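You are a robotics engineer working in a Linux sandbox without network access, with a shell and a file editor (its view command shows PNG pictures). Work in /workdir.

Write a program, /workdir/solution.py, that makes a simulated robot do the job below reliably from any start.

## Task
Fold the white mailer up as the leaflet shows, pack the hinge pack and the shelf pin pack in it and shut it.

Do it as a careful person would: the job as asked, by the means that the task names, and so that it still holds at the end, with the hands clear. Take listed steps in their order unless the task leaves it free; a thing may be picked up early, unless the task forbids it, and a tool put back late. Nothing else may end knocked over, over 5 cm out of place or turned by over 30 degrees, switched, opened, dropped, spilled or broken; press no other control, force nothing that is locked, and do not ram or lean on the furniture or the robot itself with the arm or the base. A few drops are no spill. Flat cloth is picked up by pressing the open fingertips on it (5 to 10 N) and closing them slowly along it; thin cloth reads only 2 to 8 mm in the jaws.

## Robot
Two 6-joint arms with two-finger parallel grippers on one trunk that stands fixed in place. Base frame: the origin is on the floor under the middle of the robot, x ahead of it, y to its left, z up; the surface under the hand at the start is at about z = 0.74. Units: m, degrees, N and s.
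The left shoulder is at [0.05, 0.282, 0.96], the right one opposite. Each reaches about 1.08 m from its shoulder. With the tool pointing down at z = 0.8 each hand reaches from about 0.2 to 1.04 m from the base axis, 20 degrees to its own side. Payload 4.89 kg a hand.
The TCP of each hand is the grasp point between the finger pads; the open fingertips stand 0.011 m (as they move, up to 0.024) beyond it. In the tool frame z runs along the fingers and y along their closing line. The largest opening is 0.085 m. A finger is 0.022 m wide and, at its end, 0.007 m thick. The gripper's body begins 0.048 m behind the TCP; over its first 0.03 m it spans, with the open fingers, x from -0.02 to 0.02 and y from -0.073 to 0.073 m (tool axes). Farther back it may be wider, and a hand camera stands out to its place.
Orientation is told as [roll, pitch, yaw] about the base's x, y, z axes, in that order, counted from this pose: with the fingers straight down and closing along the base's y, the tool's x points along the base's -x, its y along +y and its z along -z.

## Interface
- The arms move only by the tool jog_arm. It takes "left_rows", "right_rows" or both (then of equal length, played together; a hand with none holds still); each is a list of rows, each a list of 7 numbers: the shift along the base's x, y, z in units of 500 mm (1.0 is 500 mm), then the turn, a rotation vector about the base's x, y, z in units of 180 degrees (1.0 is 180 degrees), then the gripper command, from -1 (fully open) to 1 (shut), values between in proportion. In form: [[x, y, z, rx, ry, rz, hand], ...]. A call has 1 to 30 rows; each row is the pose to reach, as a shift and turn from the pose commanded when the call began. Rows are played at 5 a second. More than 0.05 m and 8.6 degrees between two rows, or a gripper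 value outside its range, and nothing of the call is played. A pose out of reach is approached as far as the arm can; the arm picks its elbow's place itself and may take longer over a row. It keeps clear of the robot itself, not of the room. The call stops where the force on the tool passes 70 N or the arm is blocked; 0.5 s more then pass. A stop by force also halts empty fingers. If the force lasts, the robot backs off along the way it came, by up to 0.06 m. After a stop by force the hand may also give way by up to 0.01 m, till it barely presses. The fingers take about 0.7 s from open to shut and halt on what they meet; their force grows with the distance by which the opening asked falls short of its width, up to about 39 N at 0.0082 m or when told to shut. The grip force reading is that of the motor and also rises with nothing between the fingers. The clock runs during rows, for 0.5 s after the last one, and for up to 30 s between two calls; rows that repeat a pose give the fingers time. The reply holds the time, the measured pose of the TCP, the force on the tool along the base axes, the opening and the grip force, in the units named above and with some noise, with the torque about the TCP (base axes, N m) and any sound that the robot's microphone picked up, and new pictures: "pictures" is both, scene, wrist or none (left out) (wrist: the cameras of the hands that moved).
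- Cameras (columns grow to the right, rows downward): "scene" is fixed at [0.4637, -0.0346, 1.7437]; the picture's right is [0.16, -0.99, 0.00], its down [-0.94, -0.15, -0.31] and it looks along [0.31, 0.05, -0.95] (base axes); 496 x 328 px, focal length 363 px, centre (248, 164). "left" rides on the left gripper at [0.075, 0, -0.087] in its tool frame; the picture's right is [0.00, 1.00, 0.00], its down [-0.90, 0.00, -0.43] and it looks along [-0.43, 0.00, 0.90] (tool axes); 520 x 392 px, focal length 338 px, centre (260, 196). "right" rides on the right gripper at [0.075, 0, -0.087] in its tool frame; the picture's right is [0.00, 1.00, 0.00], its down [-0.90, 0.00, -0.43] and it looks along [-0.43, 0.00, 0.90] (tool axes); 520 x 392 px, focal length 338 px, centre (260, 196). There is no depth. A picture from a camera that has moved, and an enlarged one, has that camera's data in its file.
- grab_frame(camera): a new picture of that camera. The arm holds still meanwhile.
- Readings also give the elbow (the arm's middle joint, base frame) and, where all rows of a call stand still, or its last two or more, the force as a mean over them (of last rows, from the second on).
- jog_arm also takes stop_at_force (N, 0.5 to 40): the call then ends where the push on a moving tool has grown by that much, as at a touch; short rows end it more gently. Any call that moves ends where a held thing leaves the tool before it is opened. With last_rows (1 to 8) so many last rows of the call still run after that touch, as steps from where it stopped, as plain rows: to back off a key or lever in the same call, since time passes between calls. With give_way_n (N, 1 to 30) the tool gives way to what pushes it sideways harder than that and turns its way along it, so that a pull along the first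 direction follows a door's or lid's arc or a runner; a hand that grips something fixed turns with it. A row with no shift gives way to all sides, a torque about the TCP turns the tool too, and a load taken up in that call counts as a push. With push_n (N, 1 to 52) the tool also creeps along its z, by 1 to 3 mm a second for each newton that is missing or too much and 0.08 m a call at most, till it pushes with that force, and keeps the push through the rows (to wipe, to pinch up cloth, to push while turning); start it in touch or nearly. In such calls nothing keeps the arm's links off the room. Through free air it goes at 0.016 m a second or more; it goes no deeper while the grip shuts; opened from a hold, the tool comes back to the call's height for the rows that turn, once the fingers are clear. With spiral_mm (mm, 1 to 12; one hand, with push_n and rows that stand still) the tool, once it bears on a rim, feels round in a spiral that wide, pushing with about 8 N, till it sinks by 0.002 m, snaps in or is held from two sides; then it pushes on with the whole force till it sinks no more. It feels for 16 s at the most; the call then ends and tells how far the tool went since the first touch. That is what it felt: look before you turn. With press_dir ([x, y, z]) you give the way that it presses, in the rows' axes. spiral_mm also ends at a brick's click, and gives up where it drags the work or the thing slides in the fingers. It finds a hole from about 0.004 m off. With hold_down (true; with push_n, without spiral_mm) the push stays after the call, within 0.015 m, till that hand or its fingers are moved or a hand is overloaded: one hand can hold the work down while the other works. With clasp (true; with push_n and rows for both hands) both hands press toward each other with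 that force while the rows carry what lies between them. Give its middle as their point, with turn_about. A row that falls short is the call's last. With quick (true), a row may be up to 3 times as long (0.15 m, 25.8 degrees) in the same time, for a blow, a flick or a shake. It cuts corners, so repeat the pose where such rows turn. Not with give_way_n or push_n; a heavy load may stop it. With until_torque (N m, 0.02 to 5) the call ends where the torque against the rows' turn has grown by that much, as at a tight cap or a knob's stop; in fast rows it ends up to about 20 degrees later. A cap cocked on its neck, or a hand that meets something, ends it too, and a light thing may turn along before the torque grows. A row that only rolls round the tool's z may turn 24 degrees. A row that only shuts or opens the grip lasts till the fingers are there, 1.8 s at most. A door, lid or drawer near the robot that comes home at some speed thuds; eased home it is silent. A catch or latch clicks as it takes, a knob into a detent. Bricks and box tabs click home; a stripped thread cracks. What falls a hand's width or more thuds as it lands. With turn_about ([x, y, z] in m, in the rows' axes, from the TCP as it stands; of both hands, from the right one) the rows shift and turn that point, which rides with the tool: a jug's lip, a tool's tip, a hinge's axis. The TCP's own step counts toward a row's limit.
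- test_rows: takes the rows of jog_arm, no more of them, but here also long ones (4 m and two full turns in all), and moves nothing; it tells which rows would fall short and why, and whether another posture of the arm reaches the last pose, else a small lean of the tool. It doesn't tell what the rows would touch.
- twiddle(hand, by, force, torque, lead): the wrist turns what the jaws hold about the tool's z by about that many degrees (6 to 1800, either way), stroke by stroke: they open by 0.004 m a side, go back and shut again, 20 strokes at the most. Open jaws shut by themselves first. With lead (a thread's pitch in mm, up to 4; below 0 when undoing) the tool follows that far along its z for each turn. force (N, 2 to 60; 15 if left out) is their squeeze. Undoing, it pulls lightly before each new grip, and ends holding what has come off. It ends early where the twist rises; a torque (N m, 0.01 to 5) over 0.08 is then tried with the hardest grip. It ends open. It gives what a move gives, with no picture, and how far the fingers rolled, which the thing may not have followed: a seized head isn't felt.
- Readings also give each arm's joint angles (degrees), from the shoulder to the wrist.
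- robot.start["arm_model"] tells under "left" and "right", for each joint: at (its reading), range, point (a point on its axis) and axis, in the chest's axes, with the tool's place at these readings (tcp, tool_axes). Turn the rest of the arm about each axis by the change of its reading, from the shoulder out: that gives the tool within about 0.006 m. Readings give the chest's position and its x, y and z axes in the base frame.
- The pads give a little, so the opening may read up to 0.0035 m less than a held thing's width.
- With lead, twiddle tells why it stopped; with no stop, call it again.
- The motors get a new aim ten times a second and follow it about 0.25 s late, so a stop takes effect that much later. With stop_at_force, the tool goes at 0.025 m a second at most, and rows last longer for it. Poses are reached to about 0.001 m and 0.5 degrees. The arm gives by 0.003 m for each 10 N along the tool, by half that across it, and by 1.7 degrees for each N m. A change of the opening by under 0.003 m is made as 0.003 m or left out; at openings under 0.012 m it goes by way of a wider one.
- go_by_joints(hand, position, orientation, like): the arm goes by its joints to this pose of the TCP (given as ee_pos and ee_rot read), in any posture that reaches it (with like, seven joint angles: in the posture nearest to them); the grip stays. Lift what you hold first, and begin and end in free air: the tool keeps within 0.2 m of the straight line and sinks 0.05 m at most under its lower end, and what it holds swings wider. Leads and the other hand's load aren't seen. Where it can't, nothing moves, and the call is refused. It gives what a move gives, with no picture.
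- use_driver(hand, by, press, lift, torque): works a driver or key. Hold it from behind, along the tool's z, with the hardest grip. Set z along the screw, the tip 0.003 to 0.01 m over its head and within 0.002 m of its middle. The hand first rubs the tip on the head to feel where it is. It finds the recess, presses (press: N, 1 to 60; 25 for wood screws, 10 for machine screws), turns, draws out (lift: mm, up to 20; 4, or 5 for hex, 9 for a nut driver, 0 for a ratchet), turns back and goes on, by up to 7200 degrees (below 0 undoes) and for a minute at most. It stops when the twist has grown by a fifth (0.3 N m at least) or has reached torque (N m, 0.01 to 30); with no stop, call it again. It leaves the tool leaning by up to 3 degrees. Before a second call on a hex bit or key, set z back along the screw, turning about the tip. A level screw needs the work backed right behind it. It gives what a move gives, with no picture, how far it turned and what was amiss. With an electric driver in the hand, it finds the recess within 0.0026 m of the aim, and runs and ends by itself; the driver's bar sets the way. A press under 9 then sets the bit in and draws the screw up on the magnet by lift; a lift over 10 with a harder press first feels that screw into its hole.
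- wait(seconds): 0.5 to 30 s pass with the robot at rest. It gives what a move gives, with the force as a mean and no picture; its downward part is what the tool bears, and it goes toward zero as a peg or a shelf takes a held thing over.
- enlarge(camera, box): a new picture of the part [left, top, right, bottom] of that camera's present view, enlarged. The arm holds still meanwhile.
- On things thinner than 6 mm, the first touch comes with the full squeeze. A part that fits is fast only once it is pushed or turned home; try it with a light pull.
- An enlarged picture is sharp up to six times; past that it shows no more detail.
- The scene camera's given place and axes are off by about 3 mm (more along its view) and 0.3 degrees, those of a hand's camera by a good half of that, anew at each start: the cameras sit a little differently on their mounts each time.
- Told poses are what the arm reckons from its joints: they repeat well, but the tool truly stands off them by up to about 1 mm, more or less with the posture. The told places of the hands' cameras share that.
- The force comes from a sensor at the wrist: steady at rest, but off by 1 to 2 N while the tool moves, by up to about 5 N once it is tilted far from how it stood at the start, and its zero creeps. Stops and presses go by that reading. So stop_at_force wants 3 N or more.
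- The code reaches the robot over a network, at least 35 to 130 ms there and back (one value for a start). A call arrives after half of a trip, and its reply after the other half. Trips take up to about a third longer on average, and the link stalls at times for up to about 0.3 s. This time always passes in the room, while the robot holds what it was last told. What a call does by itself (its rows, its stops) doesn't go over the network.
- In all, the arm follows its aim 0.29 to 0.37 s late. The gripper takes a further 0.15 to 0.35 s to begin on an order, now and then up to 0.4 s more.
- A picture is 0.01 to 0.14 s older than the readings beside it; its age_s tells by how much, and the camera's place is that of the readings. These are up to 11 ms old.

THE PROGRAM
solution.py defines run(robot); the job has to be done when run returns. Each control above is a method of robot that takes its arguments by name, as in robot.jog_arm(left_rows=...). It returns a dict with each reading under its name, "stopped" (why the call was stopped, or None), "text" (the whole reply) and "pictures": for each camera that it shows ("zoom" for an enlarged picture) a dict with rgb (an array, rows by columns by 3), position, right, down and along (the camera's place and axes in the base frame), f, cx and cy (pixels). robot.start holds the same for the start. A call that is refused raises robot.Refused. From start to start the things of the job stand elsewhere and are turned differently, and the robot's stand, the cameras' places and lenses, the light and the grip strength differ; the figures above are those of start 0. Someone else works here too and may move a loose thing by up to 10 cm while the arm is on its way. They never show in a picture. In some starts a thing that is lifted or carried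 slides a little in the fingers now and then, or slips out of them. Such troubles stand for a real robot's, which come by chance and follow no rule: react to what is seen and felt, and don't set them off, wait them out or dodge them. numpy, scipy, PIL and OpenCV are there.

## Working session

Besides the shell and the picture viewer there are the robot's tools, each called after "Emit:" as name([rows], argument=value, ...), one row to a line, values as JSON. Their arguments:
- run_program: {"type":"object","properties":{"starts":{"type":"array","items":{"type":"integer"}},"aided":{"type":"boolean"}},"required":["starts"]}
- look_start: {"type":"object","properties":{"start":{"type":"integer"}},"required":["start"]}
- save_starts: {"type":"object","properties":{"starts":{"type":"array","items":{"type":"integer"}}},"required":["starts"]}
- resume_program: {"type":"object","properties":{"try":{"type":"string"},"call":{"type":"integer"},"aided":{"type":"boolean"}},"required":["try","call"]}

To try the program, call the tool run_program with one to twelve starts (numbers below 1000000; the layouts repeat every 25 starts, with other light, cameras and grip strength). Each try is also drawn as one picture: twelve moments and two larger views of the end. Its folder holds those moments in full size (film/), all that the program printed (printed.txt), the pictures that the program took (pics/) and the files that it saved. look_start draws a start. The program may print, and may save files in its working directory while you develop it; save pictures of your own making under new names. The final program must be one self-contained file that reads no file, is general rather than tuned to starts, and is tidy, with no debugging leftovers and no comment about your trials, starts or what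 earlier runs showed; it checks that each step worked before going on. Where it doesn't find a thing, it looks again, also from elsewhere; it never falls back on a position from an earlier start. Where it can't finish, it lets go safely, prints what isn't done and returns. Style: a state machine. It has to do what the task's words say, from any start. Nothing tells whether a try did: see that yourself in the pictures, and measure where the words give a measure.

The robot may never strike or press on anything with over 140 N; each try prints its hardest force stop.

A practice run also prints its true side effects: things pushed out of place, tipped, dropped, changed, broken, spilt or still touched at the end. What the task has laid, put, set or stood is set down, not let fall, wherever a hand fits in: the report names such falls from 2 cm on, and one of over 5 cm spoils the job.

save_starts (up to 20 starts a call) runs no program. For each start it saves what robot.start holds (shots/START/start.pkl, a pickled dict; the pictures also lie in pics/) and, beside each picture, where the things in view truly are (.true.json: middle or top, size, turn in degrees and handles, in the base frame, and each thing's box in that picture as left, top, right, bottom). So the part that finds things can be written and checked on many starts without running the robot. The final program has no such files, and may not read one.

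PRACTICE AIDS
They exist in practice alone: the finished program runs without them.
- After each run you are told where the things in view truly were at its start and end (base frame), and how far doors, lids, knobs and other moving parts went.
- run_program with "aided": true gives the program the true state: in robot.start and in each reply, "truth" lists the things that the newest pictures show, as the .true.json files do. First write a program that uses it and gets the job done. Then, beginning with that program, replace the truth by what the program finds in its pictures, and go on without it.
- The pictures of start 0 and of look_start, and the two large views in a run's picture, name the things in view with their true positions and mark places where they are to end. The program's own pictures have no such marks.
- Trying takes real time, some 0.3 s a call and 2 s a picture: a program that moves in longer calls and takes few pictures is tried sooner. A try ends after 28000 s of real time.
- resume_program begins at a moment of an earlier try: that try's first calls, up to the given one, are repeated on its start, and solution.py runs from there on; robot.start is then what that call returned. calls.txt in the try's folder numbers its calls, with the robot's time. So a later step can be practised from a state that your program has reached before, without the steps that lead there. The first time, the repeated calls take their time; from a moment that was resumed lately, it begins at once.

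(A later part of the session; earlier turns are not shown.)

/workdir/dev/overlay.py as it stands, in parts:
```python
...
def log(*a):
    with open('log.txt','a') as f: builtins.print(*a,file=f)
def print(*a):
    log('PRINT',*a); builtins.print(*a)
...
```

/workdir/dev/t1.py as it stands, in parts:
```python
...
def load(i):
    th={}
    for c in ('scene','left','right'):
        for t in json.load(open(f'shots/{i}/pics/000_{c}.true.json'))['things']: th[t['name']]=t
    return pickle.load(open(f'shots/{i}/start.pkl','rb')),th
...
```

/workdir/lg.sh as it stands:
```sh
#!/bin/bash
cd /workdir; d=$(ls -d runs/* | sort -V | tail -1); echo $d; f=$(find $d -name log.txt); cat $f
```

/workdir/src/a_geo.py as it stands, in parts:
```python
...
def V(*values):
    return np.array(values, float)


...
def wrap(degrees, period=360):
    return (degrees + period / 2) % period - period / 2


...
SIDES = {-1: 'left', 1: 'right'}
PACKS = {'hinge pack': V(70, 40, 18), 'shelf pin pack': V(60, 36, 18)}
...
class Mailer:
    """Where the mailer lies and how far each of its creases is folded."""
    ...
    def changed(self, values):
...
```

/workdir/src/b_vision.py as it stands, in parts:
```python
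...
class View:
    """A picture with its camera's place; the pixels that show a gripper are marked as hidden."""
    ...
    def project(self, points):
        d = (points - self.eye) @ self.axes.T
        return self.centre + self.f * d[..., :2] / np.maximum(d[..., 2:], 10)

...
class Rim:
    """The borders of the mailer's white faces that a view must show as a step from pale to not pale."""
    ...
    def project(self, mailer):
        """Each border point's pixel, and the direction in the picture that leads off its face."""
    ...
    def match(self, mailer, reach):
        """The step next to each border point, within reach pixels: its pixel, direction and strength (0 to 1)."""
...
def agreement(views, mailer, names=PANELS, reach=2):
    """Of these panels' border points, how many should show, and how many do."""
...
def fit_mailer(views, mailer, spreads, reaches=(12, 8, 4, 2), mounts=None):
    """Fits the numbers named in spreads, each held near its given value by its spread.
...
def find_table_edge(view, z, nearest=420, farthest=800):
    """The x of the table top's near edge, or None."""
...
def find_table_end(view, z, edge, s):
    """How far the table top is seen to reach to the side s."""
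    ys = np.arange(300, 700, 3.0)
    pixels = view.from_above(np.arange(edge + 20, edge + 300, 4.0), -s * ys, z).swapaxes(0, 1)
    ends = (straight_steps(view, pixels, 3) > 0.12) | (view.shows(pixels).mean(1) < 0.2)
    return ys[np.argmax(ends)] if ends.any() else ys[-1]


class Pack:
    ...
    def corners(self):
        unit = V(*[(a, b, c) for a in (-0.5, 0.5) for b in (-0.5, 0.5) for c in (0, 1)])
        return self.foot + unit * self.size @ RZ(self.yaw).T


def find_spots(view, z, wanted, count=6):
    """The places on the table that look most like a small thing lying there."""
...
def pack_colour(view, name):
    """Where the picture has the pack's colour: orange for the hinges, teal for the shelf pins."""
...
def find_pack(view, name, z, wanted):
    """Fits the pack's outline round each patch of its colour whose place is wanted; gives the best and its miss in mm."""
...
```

Emit:
run_program(starts=[51,28,7,36], aided=true)

```text
start 51: the program ran to its end; ended at 22 s after 22 calls; force stops 0; side effects: none; picture: runs/041_start51/film.png
truly, at the start (base frame, m): white mailer middle [0.667, 0.011, 0.741], turned -76.0 degrees; hinge pack middle [0.775, 0.277, 0.749], turned -5.0 degrees; white mailer inside top [0.671, 0.012, 0.743], turned -76.0 degrees; shelf pin pack middle [0.895, -0.24, 0.749], turned 44.0 degrees; white mailer left inner wall middle [0.624, 0.19, 0.741], turned to 0.0 degrees (shut 90.0, open 0.0); white mailer left wall top middle [0.631, 0.162, 0.741], turned to -0.0 degrees (shut 90.0, open 0.0); white mailer left front ear middle [0.565, 0.107, 0.741], turned to -0.0 degrees (shut 90.0, open 0.0); white mailer left outer wall middle [0.638, 0.133, 0.741], turned to -0.0 degrees (shut 90.0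, open 0.0); white mailer right front ear middle [0.621, -0.121, 0.741], turned to -0.0 degrees (shut 90.0, open 0.0); white mailer left back ear middle [0.714, 0.143, 0.741], turned to 0.0 degrees (shut 90.0, open 0.0); white mailer right wall top middle [0.704, -0.139, 0.741], turned to -0.0 degrees (shut 90.0, open 0.0); white mailer right outer wall middle [0.697, -0.11, 0.741], turned to -0.0 degrees (shut 90.0, open 0.0); white mailer front wall middle [0.592, -0.007, 0.741], turned to 0.0 degrees (shut 90.0, open 0.0); white mailer right inner wall middle [0.711, -0.167, 0.741], turned to 0.0 degrees (shut 90.0, open 0.0); white mailer left lid wing middle [0.793, 0.151, 0.741], turned to 0.0 degrees (shut 90.0, open 0.0); white mailer back wall middle [0.743, 0.03, 0.741], turned to -0.0 degrees (shut 90.0, open 0.0)
truly, at the end (base frame, m): white mailer middle [0.667, 0.011, 0.741], turned -76.0 degrees; hinge pack middle [0.775, 0.277, 0.749], turned -5.0 degrees; white mailer inside top [0.671, 0.012, 0.743], turned -76.0 degrees; shelf pin pack middle [0.895, -0.24, 0.749], turned 44.0 degrees; white mailer right inner wall middle [0.711, -0.167, 0.741], turned to 0.0 degrees (shut 90.0, open 0.0); white mailer left inner wall middle [0.624, 0.19, 0.741], turned to 0.0 degrees (shut 90.0, open 0.0); white mailer right wall top middle [0.704, -0.139, 0.741], turned to -0.0 degrees (shut 90.0, open 0.0); white mailer left wall top middle [0.631, 0.162, 0.741], turned to -0.0 degrees (shut 90.0, open 0.0); white mailer left back ear middle [0.714, 0.143, 0.741], turned to 0.0 degrees (shut 90.0, open 0.0); white mailer right outer wall middle [0.697, -0.11, 0.741], turned to -0.0 degrees (shut 90.0, open 0.0); white mailer left outer wall middle [0.638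, 0.133, 0.741], turned to -0.0 degrees (shut 90.0, open 0.0); white mailer left lid wing middle [0.793, 0.151, 0.741], turned to 0.0 degrees (shut 90.0, open 0.0); white mailer right back ear middle [0.77, -0.084, 0.741], turned to 0.0 degrees (shut 90.0, open 0.0); white mailer right front ear middle [0.621, -0.121, 0.741], turned to -0.0 degrees (shut 90.0, open 0.0); white mailer left front ear middle [0.565, 0.107, 0.741], turned to -0.0 degrees (shut 90.0, open 0.0); white mailer right lid wing middle [0.843, -0.055, 0.741], turned to 0.0 degrees (shut 90.0, open 0.0)
truly, parts that move: white mailer left inner wall turns from 90 (shut) to 0 (open) degrees: 0 at the start, 0 to 0 on the way, 0 at the end; white mailer left wall top turns from 90 (shut) to 0 (open) degrees: -0 at the start, -0 to -0 on the way, -0 at the end; white mailer left front ear turns from 90 (shut) to 0 (open) degrees: -0 at the start, -0 to -0 on the way, -0 at the end; white mailer left outer wall turns from 90 (shut) to 0 (open) degrees: -0 at the start, -0 to -0 on the way, -0 at the end; white mailer right front ear turns from 90 (shut) to 0 (open) degrees: -0 at the start, -0 to -0 on the way, -0 at the end; white mailer left back ear turns from 90 (shut) to 0 (open) degrees: 0 at the start, 0 to 0 on the way, 0 at the end; white mailer right wall top turns from 90 (shut) to 0 (open) degrees: -0 at the start, -0 to -0 on the way, -0 at the end; white mailer right outer wall turns from 90 (shut) to 0 (open) degrees: -0 at the start, -0 to -0 on the way, -0 at the end

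start 28: the program ran to its end; ended at 22 s after 22 calls; force stops 0; side effects: none; picture: runs/041_start28/film.png
truly, at the start (base frame, m): white mailer middle [0.777, 0.101, 0.741], turned -136.0 degrees; hinge pack middle [0.626, 0.276, 0.749], turned -171.0 degrees; white mailer inside top [0.78, 0.098, 0.743], turned -136.0 degrees; shelf pin pack middle [0.728, -0.237, 0.749], turned -144.0 degrees; white mailer right inner wall middle [0.644, -0.026, 0.741], turned to 0.0 degrees (shut 90.0, open 0.0); white mailer right back ear middle [0.745, -0.036, 0.741], turned to 0.0 degrees (shut 90.0, open 0.0); white mailer right wall top middle [0.665, -0.006, 0.741], turned to -0.0 degrees (shut 90.0, open 0.0); white mailer right lid wing middle [0.807, -0.085, 0.741], turned to 0.0 degrees (shut 90.0, open 0.0); white mailer right outer wall middle [0.687, 0.014, 0.741], turned to -0.0 degrees (shut 90.0, open 0.0); white mailer front wall middle [0.723, 0.157, 0.741], turned to 0.0 degrees (shut 90.0, open 0.0); white mailer right front ear middle [0.639, 0.075, 0.741], turned to -0.0 degrees (shut 90.0, open 0.0); white mailer left front ear middle [0.809, 0.237, 0.741], turned to -0.0 degrees (shut 90.0, open 0.0); white mailer lid middle [0.884, -0.011, 0.741], turned to -0.0 degrees (shut 90.0, open 0.0); white mailer back wall middle [0.831, 0.044, 0.741], turned to -0.0 degrees (shut 90.0, open 0.0); white mailer tuck flap middle [0.934, -0.064, 0.741], turned to -0.0 degrees (shut 90.0, open 0.0); white mailer left outer wall middle [0.867, 0.187, 0.741], turned to -0.0 degrees (shut 90.0, open 0.0)
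truly, at the end (base frame, m): white mailer middle [0.777, 0.101, 0.741], turned -136.0 degrees; hinge pack middle [0.626, 0.276, 0.749], turned -171.0 degrees; white mailer inside top [0.78, 0.098, 0.743], turned -136.0 degrees; shelf pin pack middle [0.728, -0.237, 0.749], turned -144.0 degrees; white mailer front wall middle [0.723, 0.157, 0.741], turned to 0.0 degrees (shut 90.0, open 0.0); white mailer left front ear middle [0.809, 0.237, 0.741], turned to -0.0 degrees (shut 90.0, open 0.0); white mailer right lid wing middle [0.807, -0.085, 0.741], turned to 0.0 degrees (shut 90.0, open 0.0); white mailer right inner wall middle [0.644, -0.026, 0.741], turned to 0.0 degrees (shut 90.0, open 0.0)
truly, parts that move: white mailer right inner wall turns from 90 (shut) to 0 (open) degrees: 0 at the start, 0 to 0 on the way, 0 at the end; white mailer right back ear turns from 90 (shut) to 0 (open) degrees: 0 at the start, 0 to 0 on the way, 0 at the end; white mailer right wall top turns from 90 (shut) to 0 (open) degrees: -0 at the start, -0 to -0 on the way, -0 at the end; white mailer right lid wing turns from 90 (shut) to 0 (open) degrees: 0 at the start, 0 to 0 on the way, 0 at the end; white mailer right outer wall turns from 90 (shut) to 0 (open) degrees: -0 at the start, -0 to -0 on the way, -0 at the end; white mailer front wall turns from 90 (shut) to 0 (open) degrees: 0 at the start, 0 to 0 on the way, 0 at the end; white mailer right front ear turns from 90 (shut) to 0 (open) degrees: -0 at the start, -0 to -0 on the way, -0 at the end; white mailer left front ear turns from 90 (shut) to 0 (open) degrees: -0 at the start, -0 to -0 on the way, -0 at the end

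start 7: the program ran to its end; ended at 22 s after 22 calls; force stops 0; side effects: none; picture: runs/041_start7/film.png
truly, at the start (base frame, m): white mailer middle [0.591, 0.133, 0.741], turned -89.0 degrees; hinge pack middle [0.771, 0.345, 0.749], turned 156.0 degrees; white mailer inside top [0.595, 0.134, 0.743], turned -89.0 degrees; shelf pin pack middle [0.861, -0.042, 0.749], turned 48.0 degrees; white mailer left inner wall middle [0.588, 0.317, 0.741], turned to 0.0 degrees (shut 90.0, open 0.0); white mailer left wall top middle [0.589, 0.288, 0.741], turned to 0.0 degrees (shut 90.0, open 0.0); white mailer left outer wall middle [0.589, 0.258, 0.741], turned to -0.0 degrees (shut 90.0, open 0.0); white mailer left front ear middle [0.513, 0.25, 0.741], turned to -0.0 degrees (shut 90.0, open 0.0); white mailer left back ear middle [0.666, 0.252, 0.741], turned to 0.0 degrees (shut 90.0, open 0.0); white mailer left lid wing middle [0.745, 0.242, 0.741], turned to 0.0 degrees (shut 90.0, open 0.0); white mailer right inner wall middle [0.594, -0.05, 0.741], turned to 0.0 degrees (shut 90.0, open 0.0); white mailer right wall top middle [0.593, -0.021, 0.741], turned to 0.0 degrees (shut 90.0, open 0.0); white mailer right outer wall middle [0.593, 0.008, 0.741], turned to -0.0 degrees (shut 90.0, open 0.0); white mailer front wall middle [0.513, 0.132, 0.741], turned to -0.0 degrees (shut 90.0, open 0.0); white mailer right front ear middle [0.516, 0.015, 0.741], turned to -0.0 degrees (shut 90.0, open 0.0); white mailer back wall middle [0.669, 0.135, 0.741], turned to -0.0 degrees (shut 90.0, open 0.0)
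truly, at the end (base frame, m): white mailer middle [0.591, 0.133, 0.741], turned -89.0 degrees; hinge pack middle [0.771, 0.345, 0.749], turned 156.0 degrees; white mailer inside top [0.595, 0.134, 0.743], turned -89.0 degrees; shelf pin pack middle [0.861, -0.042, 0.749], turned 48.0 degrees; white mailer left inner wall middle [0.588, 0.317, 0.741], turned to 0.0 degrees (shut 90.0, open 0.0); white mailer right inner wall middle [0.594, -0.05, 0.741], turned to 0.0 degrees (shut 90.0, open 0.0); white mailer left wall top middle [0.589, 0.288, 0.741], turned to 0.0 degrees (shut 90.0, open 0.0); white mailer right lid wing middle [0.748, 0.03, 0.741], turned to 0.0 degrees (shut 90.0, open 0.0); white mailer right back ear middle [0.669, 0.017, 0.741], turned to 0.0 degrees (shut 90.0, open 0.0); white mailer right wall top middle [0.593, -0.021, 0.741], turned to 0.0 degrees (shut 90.0, open 0.0); white mailer left back ear middle [0.666, 0.252, 0.741], turned to 0.0 degrees (shut 90.0, open 0.0); white mailer left outer wall middle [0.589, 0.258, 0.741], turned to -0.0 degrees (shut 90.0, open 0.0); white mailer right outer wall middle [0.593, 0.008, 0.741], turned to -0.0 degrees (shut 90.0, open 0.0); white mailer left lid wing middle [0.745, 0.242, 0.741], turned to 0.0 degrees (shut 90.0, open 0.0); white mailer left front ear middle [0.513, 0.25, 0.741], turned to -0.0 degrees (shut 90.0, open 0.0); white mailer right front ear middle [0.516, 0.015, 0.741], turned to -0.0 degrees (shut 90.0, open 0.0)
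truly, parts that move: white mailer left inner wall turns from 90 (shut) to 0 (open) degrees: 0 at the start, 0 to 0 on the way, 0 at the end; white mailer left wall top turns from 90 (shut) to 0 (open) degrees: 0 at the start, 0 to 0 on the way, 0 at the end; white mailer left outer wall turns from 90 (shut) to 0 (open) degrees: -0 at the start, -0 to -0 on the way, -0 at the end; white mailer left front ear turns from 90 (shut) to 0 (open) degrees: -0 at the start, -0 to -0 on the way, -0 at the end; white mailer left back ear turns from 90 (shut) to 0 (open) degrees: 0 at the start, 0 to 0 on the way, 0 at the end; white mailer left lid wing turns from 90 (shut) to 0 (open) degrees: 0 at the start, 0 to 0 on the way, 0 at the end; white mailer right inner wall turns from 90 (shut) to 0 (open) degrees: 0 at the start, 0 to 0 on the way, 0 at the end; white mailer right wall top turns from 90 (shut) to 0 (open) degrees: 0 at the start, 0 to 0 on the way, 0 at the end

start 36: the program ran to its end; ended at 21 s after 22 calls; force stops 0; side effects: none; picture: runs/041_start36/film.png
truly, at the start (base frame, m): white mailer middle [0.734, -0.09, 0.741], turned 118.0 degrees; hinge pack middle [0.693, 0.184, 0.749], turned -161.0 degrees; white mailer inside top [0.731, -0.092, 0.743], turned 118.0 degrees; shelf pin pack middle [0.791, -0.346, 0.749], turned -9.0 degrees; white mailer tuck flap middle [0.534, -0.197, 0.741], turned to -0.0 degrees (shut 90.0, open 0.0); white mailer left lid wing middle [0.647, -0.256, 0.741], turned to 0.0 degrees (shut 90.0, open 0.0); white mailer lid middle [0.598, -0.162, 0.741], turned to -0.0 degrees (shut 90.0, open 0.0); white mailer right inner wall middle [0.648, 0.072, 0.741], turned to 0.0 degrees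 (shut 90.0, open 0.0); white mailer left back ear middle [0.722, -0.229, 0.741], turned to 0.0 degrees (shut 90.0, open 0.0); white mailer right wall top middle [0.661, 0.047, 0.741], turned to 0.0 degrees (shut 90.0, open 0.0); white mailer right back ear middle [0.612, -0.022, 0.741], turned to 0.0 degrees (shut 90.0, open 0.0); white mailer right outer wall middle [0.675, 0.02, 0.741], turned to -0.0 degrees (shut 90.0, open 0.0); white mailer back wall middle [0.665, -0.127, 0.741], turned to -0.0 degrees (shut 90.0, open 0.0); white mailer right lid wing middle [0.547, -0.069, 0.741], turned to 0.0 degrees (shut 90.0, open 0.0); white mailer right front ear middle [0.747, 0.05, 0.741], turned to -0.0 degrees (shut 90.0, open 0.0); white mailer left outer wall middle [0.793, -0.2, 0.741], turned to -0.0 degrees (shut 90.0, open 0.0)
truly, at the end (base frame, m): white mailer middle [0.734, -0.09, 0.741], turned 118.0 degrees; hinge pack middle [0.693, 0.184, 0.749], turned -161.0 degrees; white mailer inside top [0.731, -0.092, 0.743], turned 118.0 degrees; shelf pin pack middle [0.791, -0.346, 0.749], turned -9.0 degrees; white mailer left lid wing middle [0.647, -0.256, 0.741], turned to 0.0 degrees (shut 90.0, open 0.0); white mailer right inner wall middle [0.648, 0.072, 0.741], turned to 0.0 degrees (shut 90.0, open 0.0); white mailer left back ear middle [0.722, -0.229, 0.741], turned to 0.0 degrees (shut 90.0, open 0.0); white mailer left inner wall middle [0.821, -0.252, 0.741], turned to -0.0 degrees (shut 90.0, open 0.0); white mailer left wall top middle [0.807, -0.227, 0.741], turned to -0.0 degrees (shut 90.0, open 0.0); white mailer right wall top middle [0.661, 0.047, 0.741], turned to 0.0 degrees (shut 90.0, open 0.0); white mailer left outer wall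 middle [0.793, -0.2, 0.741], turned to -0.0 degrees (shut 90.0, open 0.0); white mailer right outer wall middle [0.675, 0.02, 0.741], turned to -0.0 degrees (shut 90.0, open 0.0); white mailer right front ear middle [0.747, 0.05, 0.741], turned to -0.0 degrees (shut 90.0, open 0.0); white mailer tuck flap middle [0.534, -0.197, 0.741], turned to -0.0 degrees (shut 90.0, open 0.0); white mailer lid middle [0.598, -0.162, 0.741], turned to -0.0 degrees (shut 90.0, open 0.0); white mailer right back ear middle [0.612, -0.022, 0.741], turned to 0.0 degrees (shut 90.0, open 0.0)
truly, parts that move: white mailer tuck flap turns from 90 (shut) to 0 (open) degrees: -0 at the start, -0 to -0 on the way, -0 at the end; white mailer left lid wing turns from 90 (shut) to 0 (open) degrees: 0 at the start, 0 to 0 on the way, 0 at the end; white mailer lid turns from 90 (shut) to 0 (open) degrees: -0 at the start, -0 to -0 on the way, -0 at the end; white mailer right inner wall turns from 90 (shut) to 0 (open) degrees: 0 at the start, 0 to 0 on the way, 0 at the end; white mailer left back ear turns from 90 (shut) to 0 (open) degrees: 0 at the start, 0 to 0 on the way, 0 at the end; white mailer right wall top turns from 90 (shut) to 0 (open) degrees: 0 at the start, 0 to 0 on the way, 0 at the end; white mailer right back ear turns from 90 (shut) to 0 (open) degrees: 0 at the start, 0 to 0 on the way, 0 at the end; white mailer right outer wall turns from 90 (shut) to 0 (open) degrees: -0 at the start, -0 to -0 on the way, -0 at the end
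```

```bash
cd /workdir; ./lg.sh | cut -c1-700; ls runs | tail -4
```

```text
runs/041_start51
[1 2s run:707<<module>:74] l:-479.7,380.4,300.0 F 0.1,0.6,0.2 w0.0 r:479.7,380.4,299.7 F -0.7,0.0,0.2 w0.0 |  @-11,667,1 y-76
[5 test_rows] {'stopped': None, 'text': 'every row is in reach', 'every row is in reach': '', 'pictures': {}}
[6 test_rows] {'stopped': None, 'text': 'right hand would fall short: row 1 (row 1: joint 3 at its end (1 is at the shoulder); short by 0.178 m and 0.0 degrees; no clear posture reaches the last pose from here)', 'right hand would fall short': 'row 1 (row 1: joint 3 at its end (1 is at the shoulder); short by 0.178 m and 0.0 degrees; no clear posture reaches the last pose from here)', 'pictures': {}}
True False
[7 6s run:718<<module>:74] l:-91.8,26.4,319.7 F -0.0,-0.1,0.0 w0.0 r:92.1,26.5,319.7 F 0.4,0.7,-0.4 w0.0 |  @-11,75,1 y-76
[10 9s run:720<<module>:74] l:-139.6,47.6,170.8 F 0.1,-0.0,0.2 w0.0 r:139.6,47.5,171.1 F 0.1,0.3,0.2 w0.0 |  @-11,75,1 y-76
[13 12s run:725<<module>:74] l:-0.2,-50.9,115.8 F 0.9,0.9,0.8 w85.2 |  @266,-108,1 y-76
[15 14s run:726<<module>:74] l:0.0,-21.1,52.9 F 1.1,1.1,1.2 w85.2 |  @266,-108,1 y-76
[17 16s run:727<<module>:74] l:-150.1,-99.8,250.1 F 0.8,1.1,0.8 w85.2 |  @266,-108,1 y-76
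[18 18s run:725<<module>:74] r:-0.1,-50.0,116.4 F 0.9,-1.3,-0.2 w85.2 |  @-251,-228,1 y-76
[20 20s run:726<<module>:74] r:-0.3,-20.9,53.0 F 0.9,-1.5,0.1 w85.2 |  @-251,-228,1 y-76
[22 22s run:727<<module>:74] r:149.2,-99.3,250.3 F 1.4,-0.7,-0.9 w85.2 |  @-251,-228,1 y-76
041_start28
041_start36
041_start51
041_start7
```

```bash
cd /workdir; cat > dev/vt.py <<'E'
import pickle,glob,time
for f in ('a_geo','b_vision'): exec(open(f'/workdir/src/{f}.py').read())
np.set_printoptions(precision=1,suppress=True,linewidth=200)
def rec(run,k): return pickle.load(open(glob.glob(f'/workdir/runs/{run}/**/v{k:03d}.pkl',recursive=True)[0],'rb'))
def view(run,k,tc=None):
    d=rec(run,k); v=View(d['camera'],d['picture'],d['grippers'],tc); v.d=d; return v
def draw(v,m=None,packs=(),reach=2,sc=1):
    im=cv2.resize(v.rgb.astype(np.uint8),None,fx=sc,fy=sc); hid=cv2.resize(v.hidden,None,fx=sc,fy=sc)>0.5; im[hid]=im[hid]//2+(0,0,90)
    if m is not None:
        r=Rim(v,m); px,_=r.project(m); st=r.match(m,reach)[2]
        for p,s in zip(px,st): cv2.circle(im,tuple(int(x) for x in np.round((p+.5)*sc-.5)),1,(0,200,0) if s>.5 else (255,0,0),-1)
    for p in packs:
        if p is not None:
            for q in v.project(p.corners()): cv2.circle(im,tuple(int(x) for x in np.round((q+.5)*sc-.5)),2,(0,0,255),-1)
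    return im
def save(ims,cols,name='/workdir/pics/m.png',scale=1):
    h=max(i.shape[0] for i in ims); w=max(i.shape[1] for i in ims)
    ims=[np.pad(i,((0,h-i.shape[0]),(0,w-i.shape[1]),(0,0))) for i in ims]; ims+=[ims[0]*0]*(-len(ims)%cols)
    im=np.vstack([np.hstack(ims[i:i+cols]) for i in range(0,len(ims),cols)])
    cv2.imwrite(name,cv2.resize(im,None,fx=scale,fy=scale,interpolation=cv2.INTER_AREA)[...,::-1])
E
cat > /tmp/t.py <<'E'
exec(open('/workdir/dev/vt.py').read())
ims=[]
for run in ('041_start51','041_start28','041_start7','041_start36'):
    v=view(run,1); T=v.d['known']; t=T['']; e=find_table_edge(v,740)
    print(run,'edge',e,[find_table_end(v,740,e,s) for s in SIDES],v.table_colour)
    sp=find_spots(v,740,lambda x,y:(x>e)&(x<e+520)&(abs(y)<600))
    print(' spots',[min(round(np.linalg.norm(p[:2]-1000*V(*T[k]['centre'][:2]))) for k in PACKS) for p in sp])
    vs=[view(run,k) for k in (4,5)]; tc={x.camera:x.table_colour for x in vs}; tc['scene']=v.table_colour
    vs+=[view(run,k,tc[c]) for k,c in ((6,'left'),(7,'right'))]
    m0=Mailer(1000*t['centre'][0],1000*t['centre'][1],t['yaw'])
    for use,mo in ((vs[:1],None),(vs[1:2],None),(vs,{'left':0,'right':0})):
        t0=time.time(); m=fit_mailer(use,m0.changed(dict(x=m0.x+5,yaw=m0.yaw+2)),dict(x=20,y=20,yaw=10,z=15 if mo else .1),mounts=mo)
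        print(' ',V(m.x-m0.x,m.y-m0.y,m.yaw-m0.yaw,m.z),V(*agreement(use,m)),mo,f'{time.time()-t0:.1f}s')
    print('  edges',[find_table_edge(x,740,e-60,e+60) for x in vs],tc)
    row=[draw(v),draw(vs[0],m),draw(vs[3],m)]
    for k,idx in zip(PACKS,((2,8,9),(3,10,11))):
        for i in idx:
            x=view(run,i,tc[rec(run,i)['camera']]); p,miss=find_pack(x,k,740,lambda x,y:True)
            print('  ',k,i,p and (p.foot[:2]-1000*V(*T[k]['centre'][:2]),round(wrap(p.yaw-T[k]['yaw'],180),1),p.size[2]),round(miss,1))
            if i in (2,9): im=draw(x,None,[p]); im[pack_colour(x,k)]=(255,0,255); row.append(im)
    ims+=row
save(ims,5,scale=.7)
E
python3 /tmp/t.py
```

```text
041_start51 edge 524.0834861957137 [np.float64(699.0), np.float64(495.0)] [146.9 123.9  92. ]
 spots [5, 1, 177, 229, 424, 113]
  [  2.3   0.1  -0.2 740. ] [212.  208.3] None 0.1s
  [ -0.5   5.3  -0.3 740. ] [209.  208.6] None 0.1s
  [  1.3   0.6  -0.4 744.8] [699.  696.3] {'left': array([-1.2, -0. , -1.8, -0.1, -0.1, -0.2]), 'right': array([-1.5,  1.6, -3.8,  0.2,  0.3, -0. ])} 0.3s
  edges [np.float64(551.424122415262), np.float64(551.0198533529925), None, np.float64(550.2540991749961)] {'left': array([139.1, 113. ,  82.5], dtype=float32), 'right': array([144.9, 119. ,  87.6], dtype=float32), 'scene': array([146.9, 123.9,  92. ], dtype=float32)}
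   hinge pack 2 (array([ 3.3, -1.6]), np.float64(-0.1), np.float64(18.0)) 0.6
   hinge pack 8 (array([2. , 0.1]), np.float64(-0.3), np.float64(18.0)) 5.6
   hinge pack 9 (array([2.5, 0.5]), np.float64(0.0), np.float64(18.0)) 1.8
   shelf pin pack 3 (array([ 0.3, -2.6]), np.float64(-1.0), np.float64(18.0)) 0.8
   shelf pin pack 10 (array([-0.3,  4.3]), np.float64(-1.0), np.float64(18.0)) 1.3
   shelf pin pack 11 (array([-0.4,  4.5]), np.float64(-1.8), np.float64(18.0)) 1.3
041_start28 edge 526.332826623101 [np.float64(642.0), np.float64(546.0)] [160.8 139.4 106.7]
 spots [3, 10, 209, 294, 271, 418]
  [ -1.9   0.6  -0.3 740. ] [148.  147.8] None 0.1s
  [  0.6  -1.1  -0.3 740. ] [157. 157.] None 0.1s
  [ -0.1  -0.   -0.4 738.1] [458.  457.8] {'left': array([ 0.1,  1. ,  3.5, -0. ,  0. , -0. ]), 'right': array([ 0.1, -0.3,  0.7, -0.1, -0. , -0. ])} 0.3s
  edges [np.float64(550.0036617728614), np.float64(549.9583830513274), np.float64(551.2073744643125), np.float64(549.992836797188)] {'left': array([167. , 133.3,  97.1], dtype=float32), 'right': array([164.5, 131. ,  94.8], dtype=float32), 'scene': array([160.8, 139.4, 106.7], dtype=float32)}
   hinge pack 2 (array([ 1.4, -2.3]), np.float64(0.1), np.float64(18.0)) 0.7
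   hinge pack 8 (array([-0.8, -1.2]), np.float64(-2.9), np.float64(18.0)) 10.6
   hinge pack 9 (array([ 1.4, -0.7]), np.float64(-1.6), np.float64(18.0)) 1.7
   shelf pin pack 3 (array([ 1.5, -2. ]), np.float64(-0.4), np.float64(18.0)) 0.9
   shelf pin pack 10 (array([1.4, 0. ]), np.float64(-2.2), np.float64(18.0)) 0.9
   shelf pin pack 11 (array([2.6, 0.2]), np.float64(-3.4), np.float64(18.0)) 1.4
041_start7 edge 495.9230147141391 [np.float64(645.0), np.float64(531.0)] [169.6 147.  116.6]
 spots [5, 8, 165, 164, 246, 110]
  [ -4.2   1.2  -0.2 740. ] [187. 187.] None 0.1s
  [ -2.4   0.5  -0.2 740. ] [230. 229.] None 0.1s
  [ -1.3  -0.1  -0.  740.6] [591.  589.9] {'left': array([0.5, 0.6, 3. , 0.2, 0. , 0.2]), 'right': array([ 1.8,  1.7,  1.4, -0.1,  0.1,  0.3])} 0.3s
  edges [np.float64(499.65663406996606), np.float64(499.38429701436166), None, None] {'left': array([166.2, 137.4, 104.8], dtype=float32), 'right': array([154.8, 130.8, 104.1], dtype=float32), 'scene': array([169.6, 147. , 116.6], dtype=float32)}
   hinge pack 2 (array([-0.5,  1.5]), np.float64(0.2), np.float64(18.0)) 0.6
   hinge pack 8 (array([-3.2, -0.4]), np.float64(-0.4), np.float64(18.0)) 4.3
   hinge pack 9 (array([-2.4, -0.3]), np.float64(-0.6), np.float64(18.0)) 2.4
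   shelf pin pack 3 (array([1.2, 1. ]), np.float64(-0.3), np.float64(18.0)) 0.7
   shelf pin pack 10 (array([-1.5, -1.4]), np.float64(-0.8), np.float64(18.0)) 0.7
   shelf pin pack 11 (array([-1.3, -1.1]), np.float64(-1.0), np.float64(18.0)) 0.6
041_start36 edge 519.1906668611035 [np.float64(549.0), np.float64(639.0)] [155.2 127.6  89.5]
 spots [11, 4, 165, 111, 276, 336]
  [  2.9  -0.3   0.3 740. ] [227. 227.] None 0.1s
  [ -1.1   1.   -0.2 740. ] [196.  195.3] None 0.1s
  [ -0.5  -0.1  -0.1 739.4] [596.  595.3] {'left': array([ 0. , -0. ,  1.4, -0.4,  0. , -0.3]), 'right': array([-1.5, -0.5,  2.5,  0. ,  0. ,  0.1])} 0.3s
  edges [np.float64(549.3090963218727), np.float64(549.9466603042833), np.float64(549.997821350369), None] {'left': array([144.8, 114.5,  80. ], dtype=float32), 'right': array([152.6, 120.8,  83.1], dtype=float32), 'scene': array([155.2, 127.6,  89.5], dtype=float32)}
   hinge pack 2 (array([-2.5,  4.1]), np.float64(-0.8), np.float64(18.0)) 0.5
   hinge pack 8 (array([3., 0.]), np.float64(0.2), np.float64(18.0)) 0.9
   hinge pack 9 (array([ 3.2, -0.2]), np.float64(-0.3), np.float64(18.0)) 0.3
   shelf pin pack 3 (array([-3.9,  3.6]), np.float64(-0.0), np.float64(18.0)) 0.8
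   shelf pin pack 10 (array([1., 2.]), np.float64(-0.2), np.float64(18.0)) 0.8
   shelf pin pack 11 (array([1.3, 1.9]), np.float64(0.4), np.float64(18.0)) 0.7
```

View /workdir/pics/m.png

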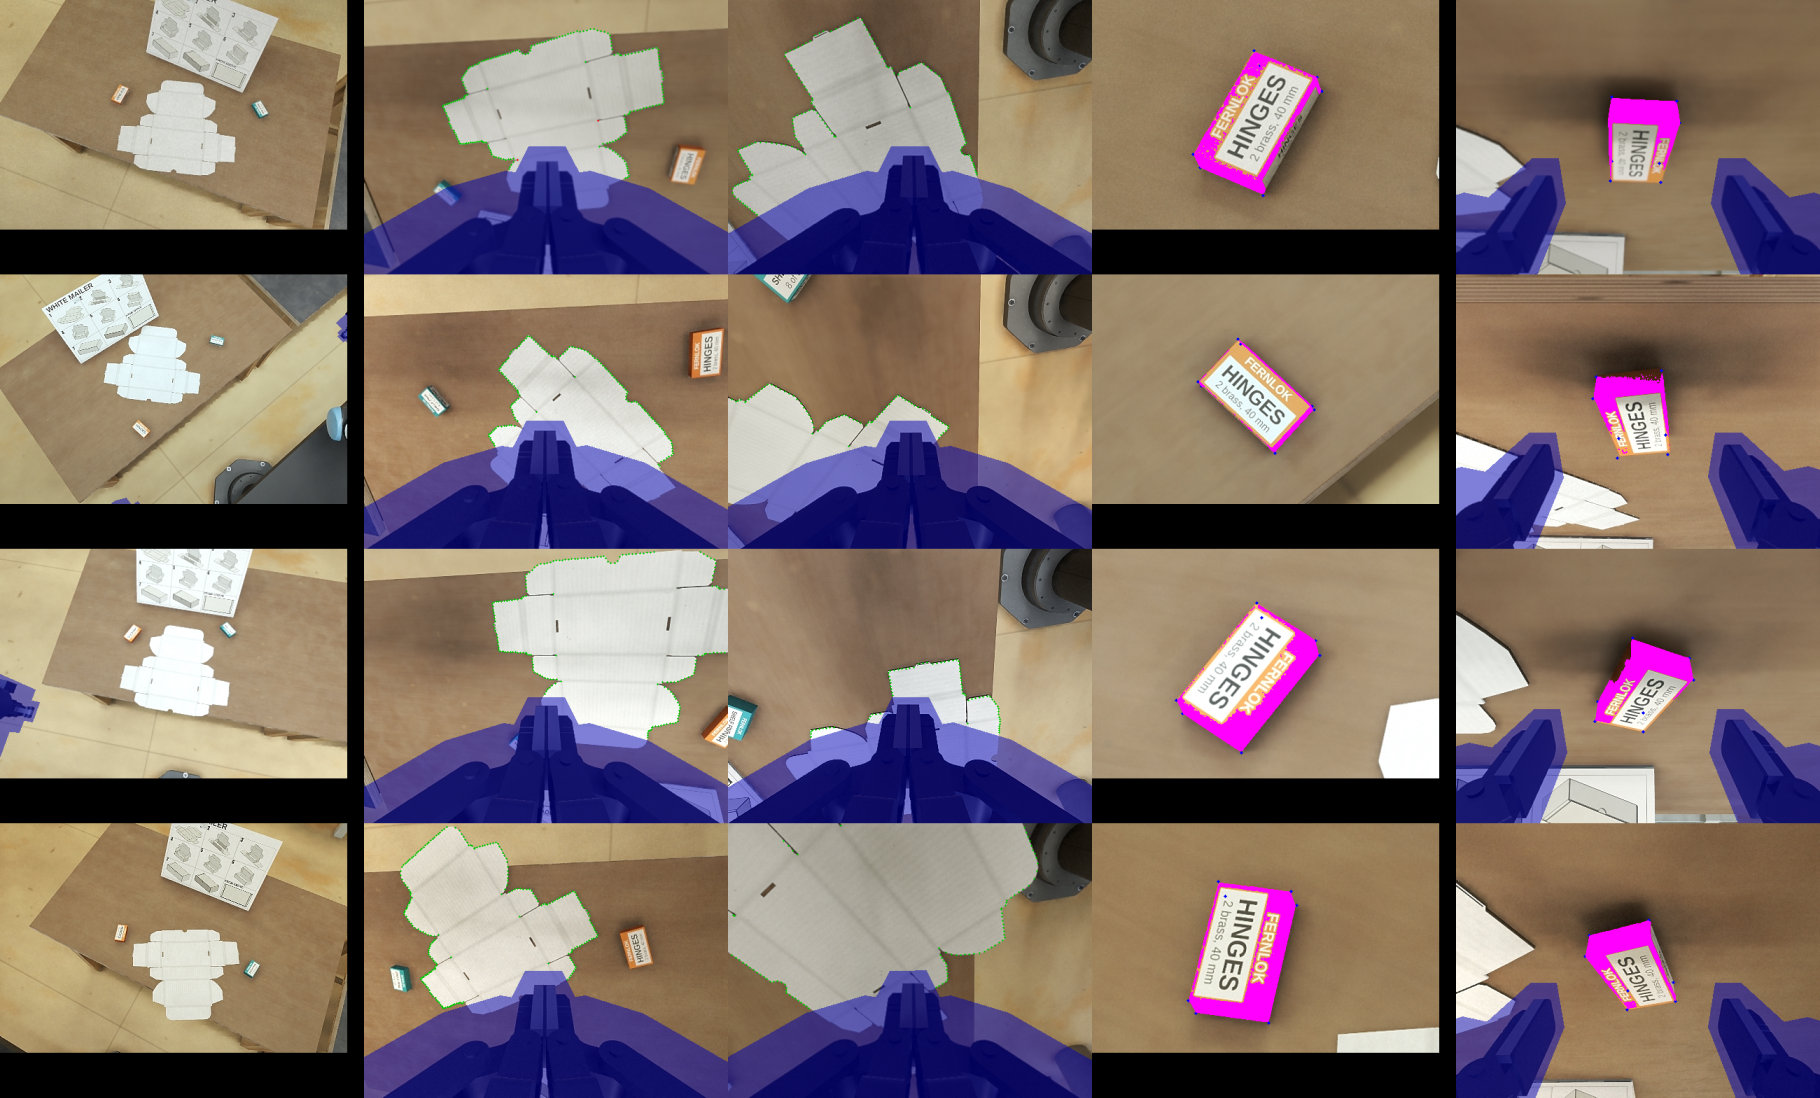

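```bash
cd /workdir; cat > /tmp/t.py <<'E'
exec(open('/workdir/dev/vt.py').read())
ims=[]
for run in ('041_start51','041_start28','041_start7','041_start36'):
    tc={rec(run,k)['camera']:view(run,k).table_colour for k in (1,4,5)}
    for i in (2,8,9,4):
        v=view(run,i,tc[rec(run,i)['camera']]); rgb=cv2.GaussianBlur(v.rgb,(0,0),.6); tone=np.log((rgb+12)/(v.table_colour+12))
        a=tone[...,0]-tone[...,1]; b=tone[...,0]-tone[...,2]
        q=a+b; lin=(rgb[...,0]-v.table_colour[0]/v.table_colour[2]*rgb[...,2])/v.table_colour[0]
        im=np.dstack([q>.25,q>.4,lin>.3]).astype(np.uint8)*255; ims.append(im)
save(ims,4,scale=.6)
E
python3 /tmp/t.py
```

```text
(no output)
```

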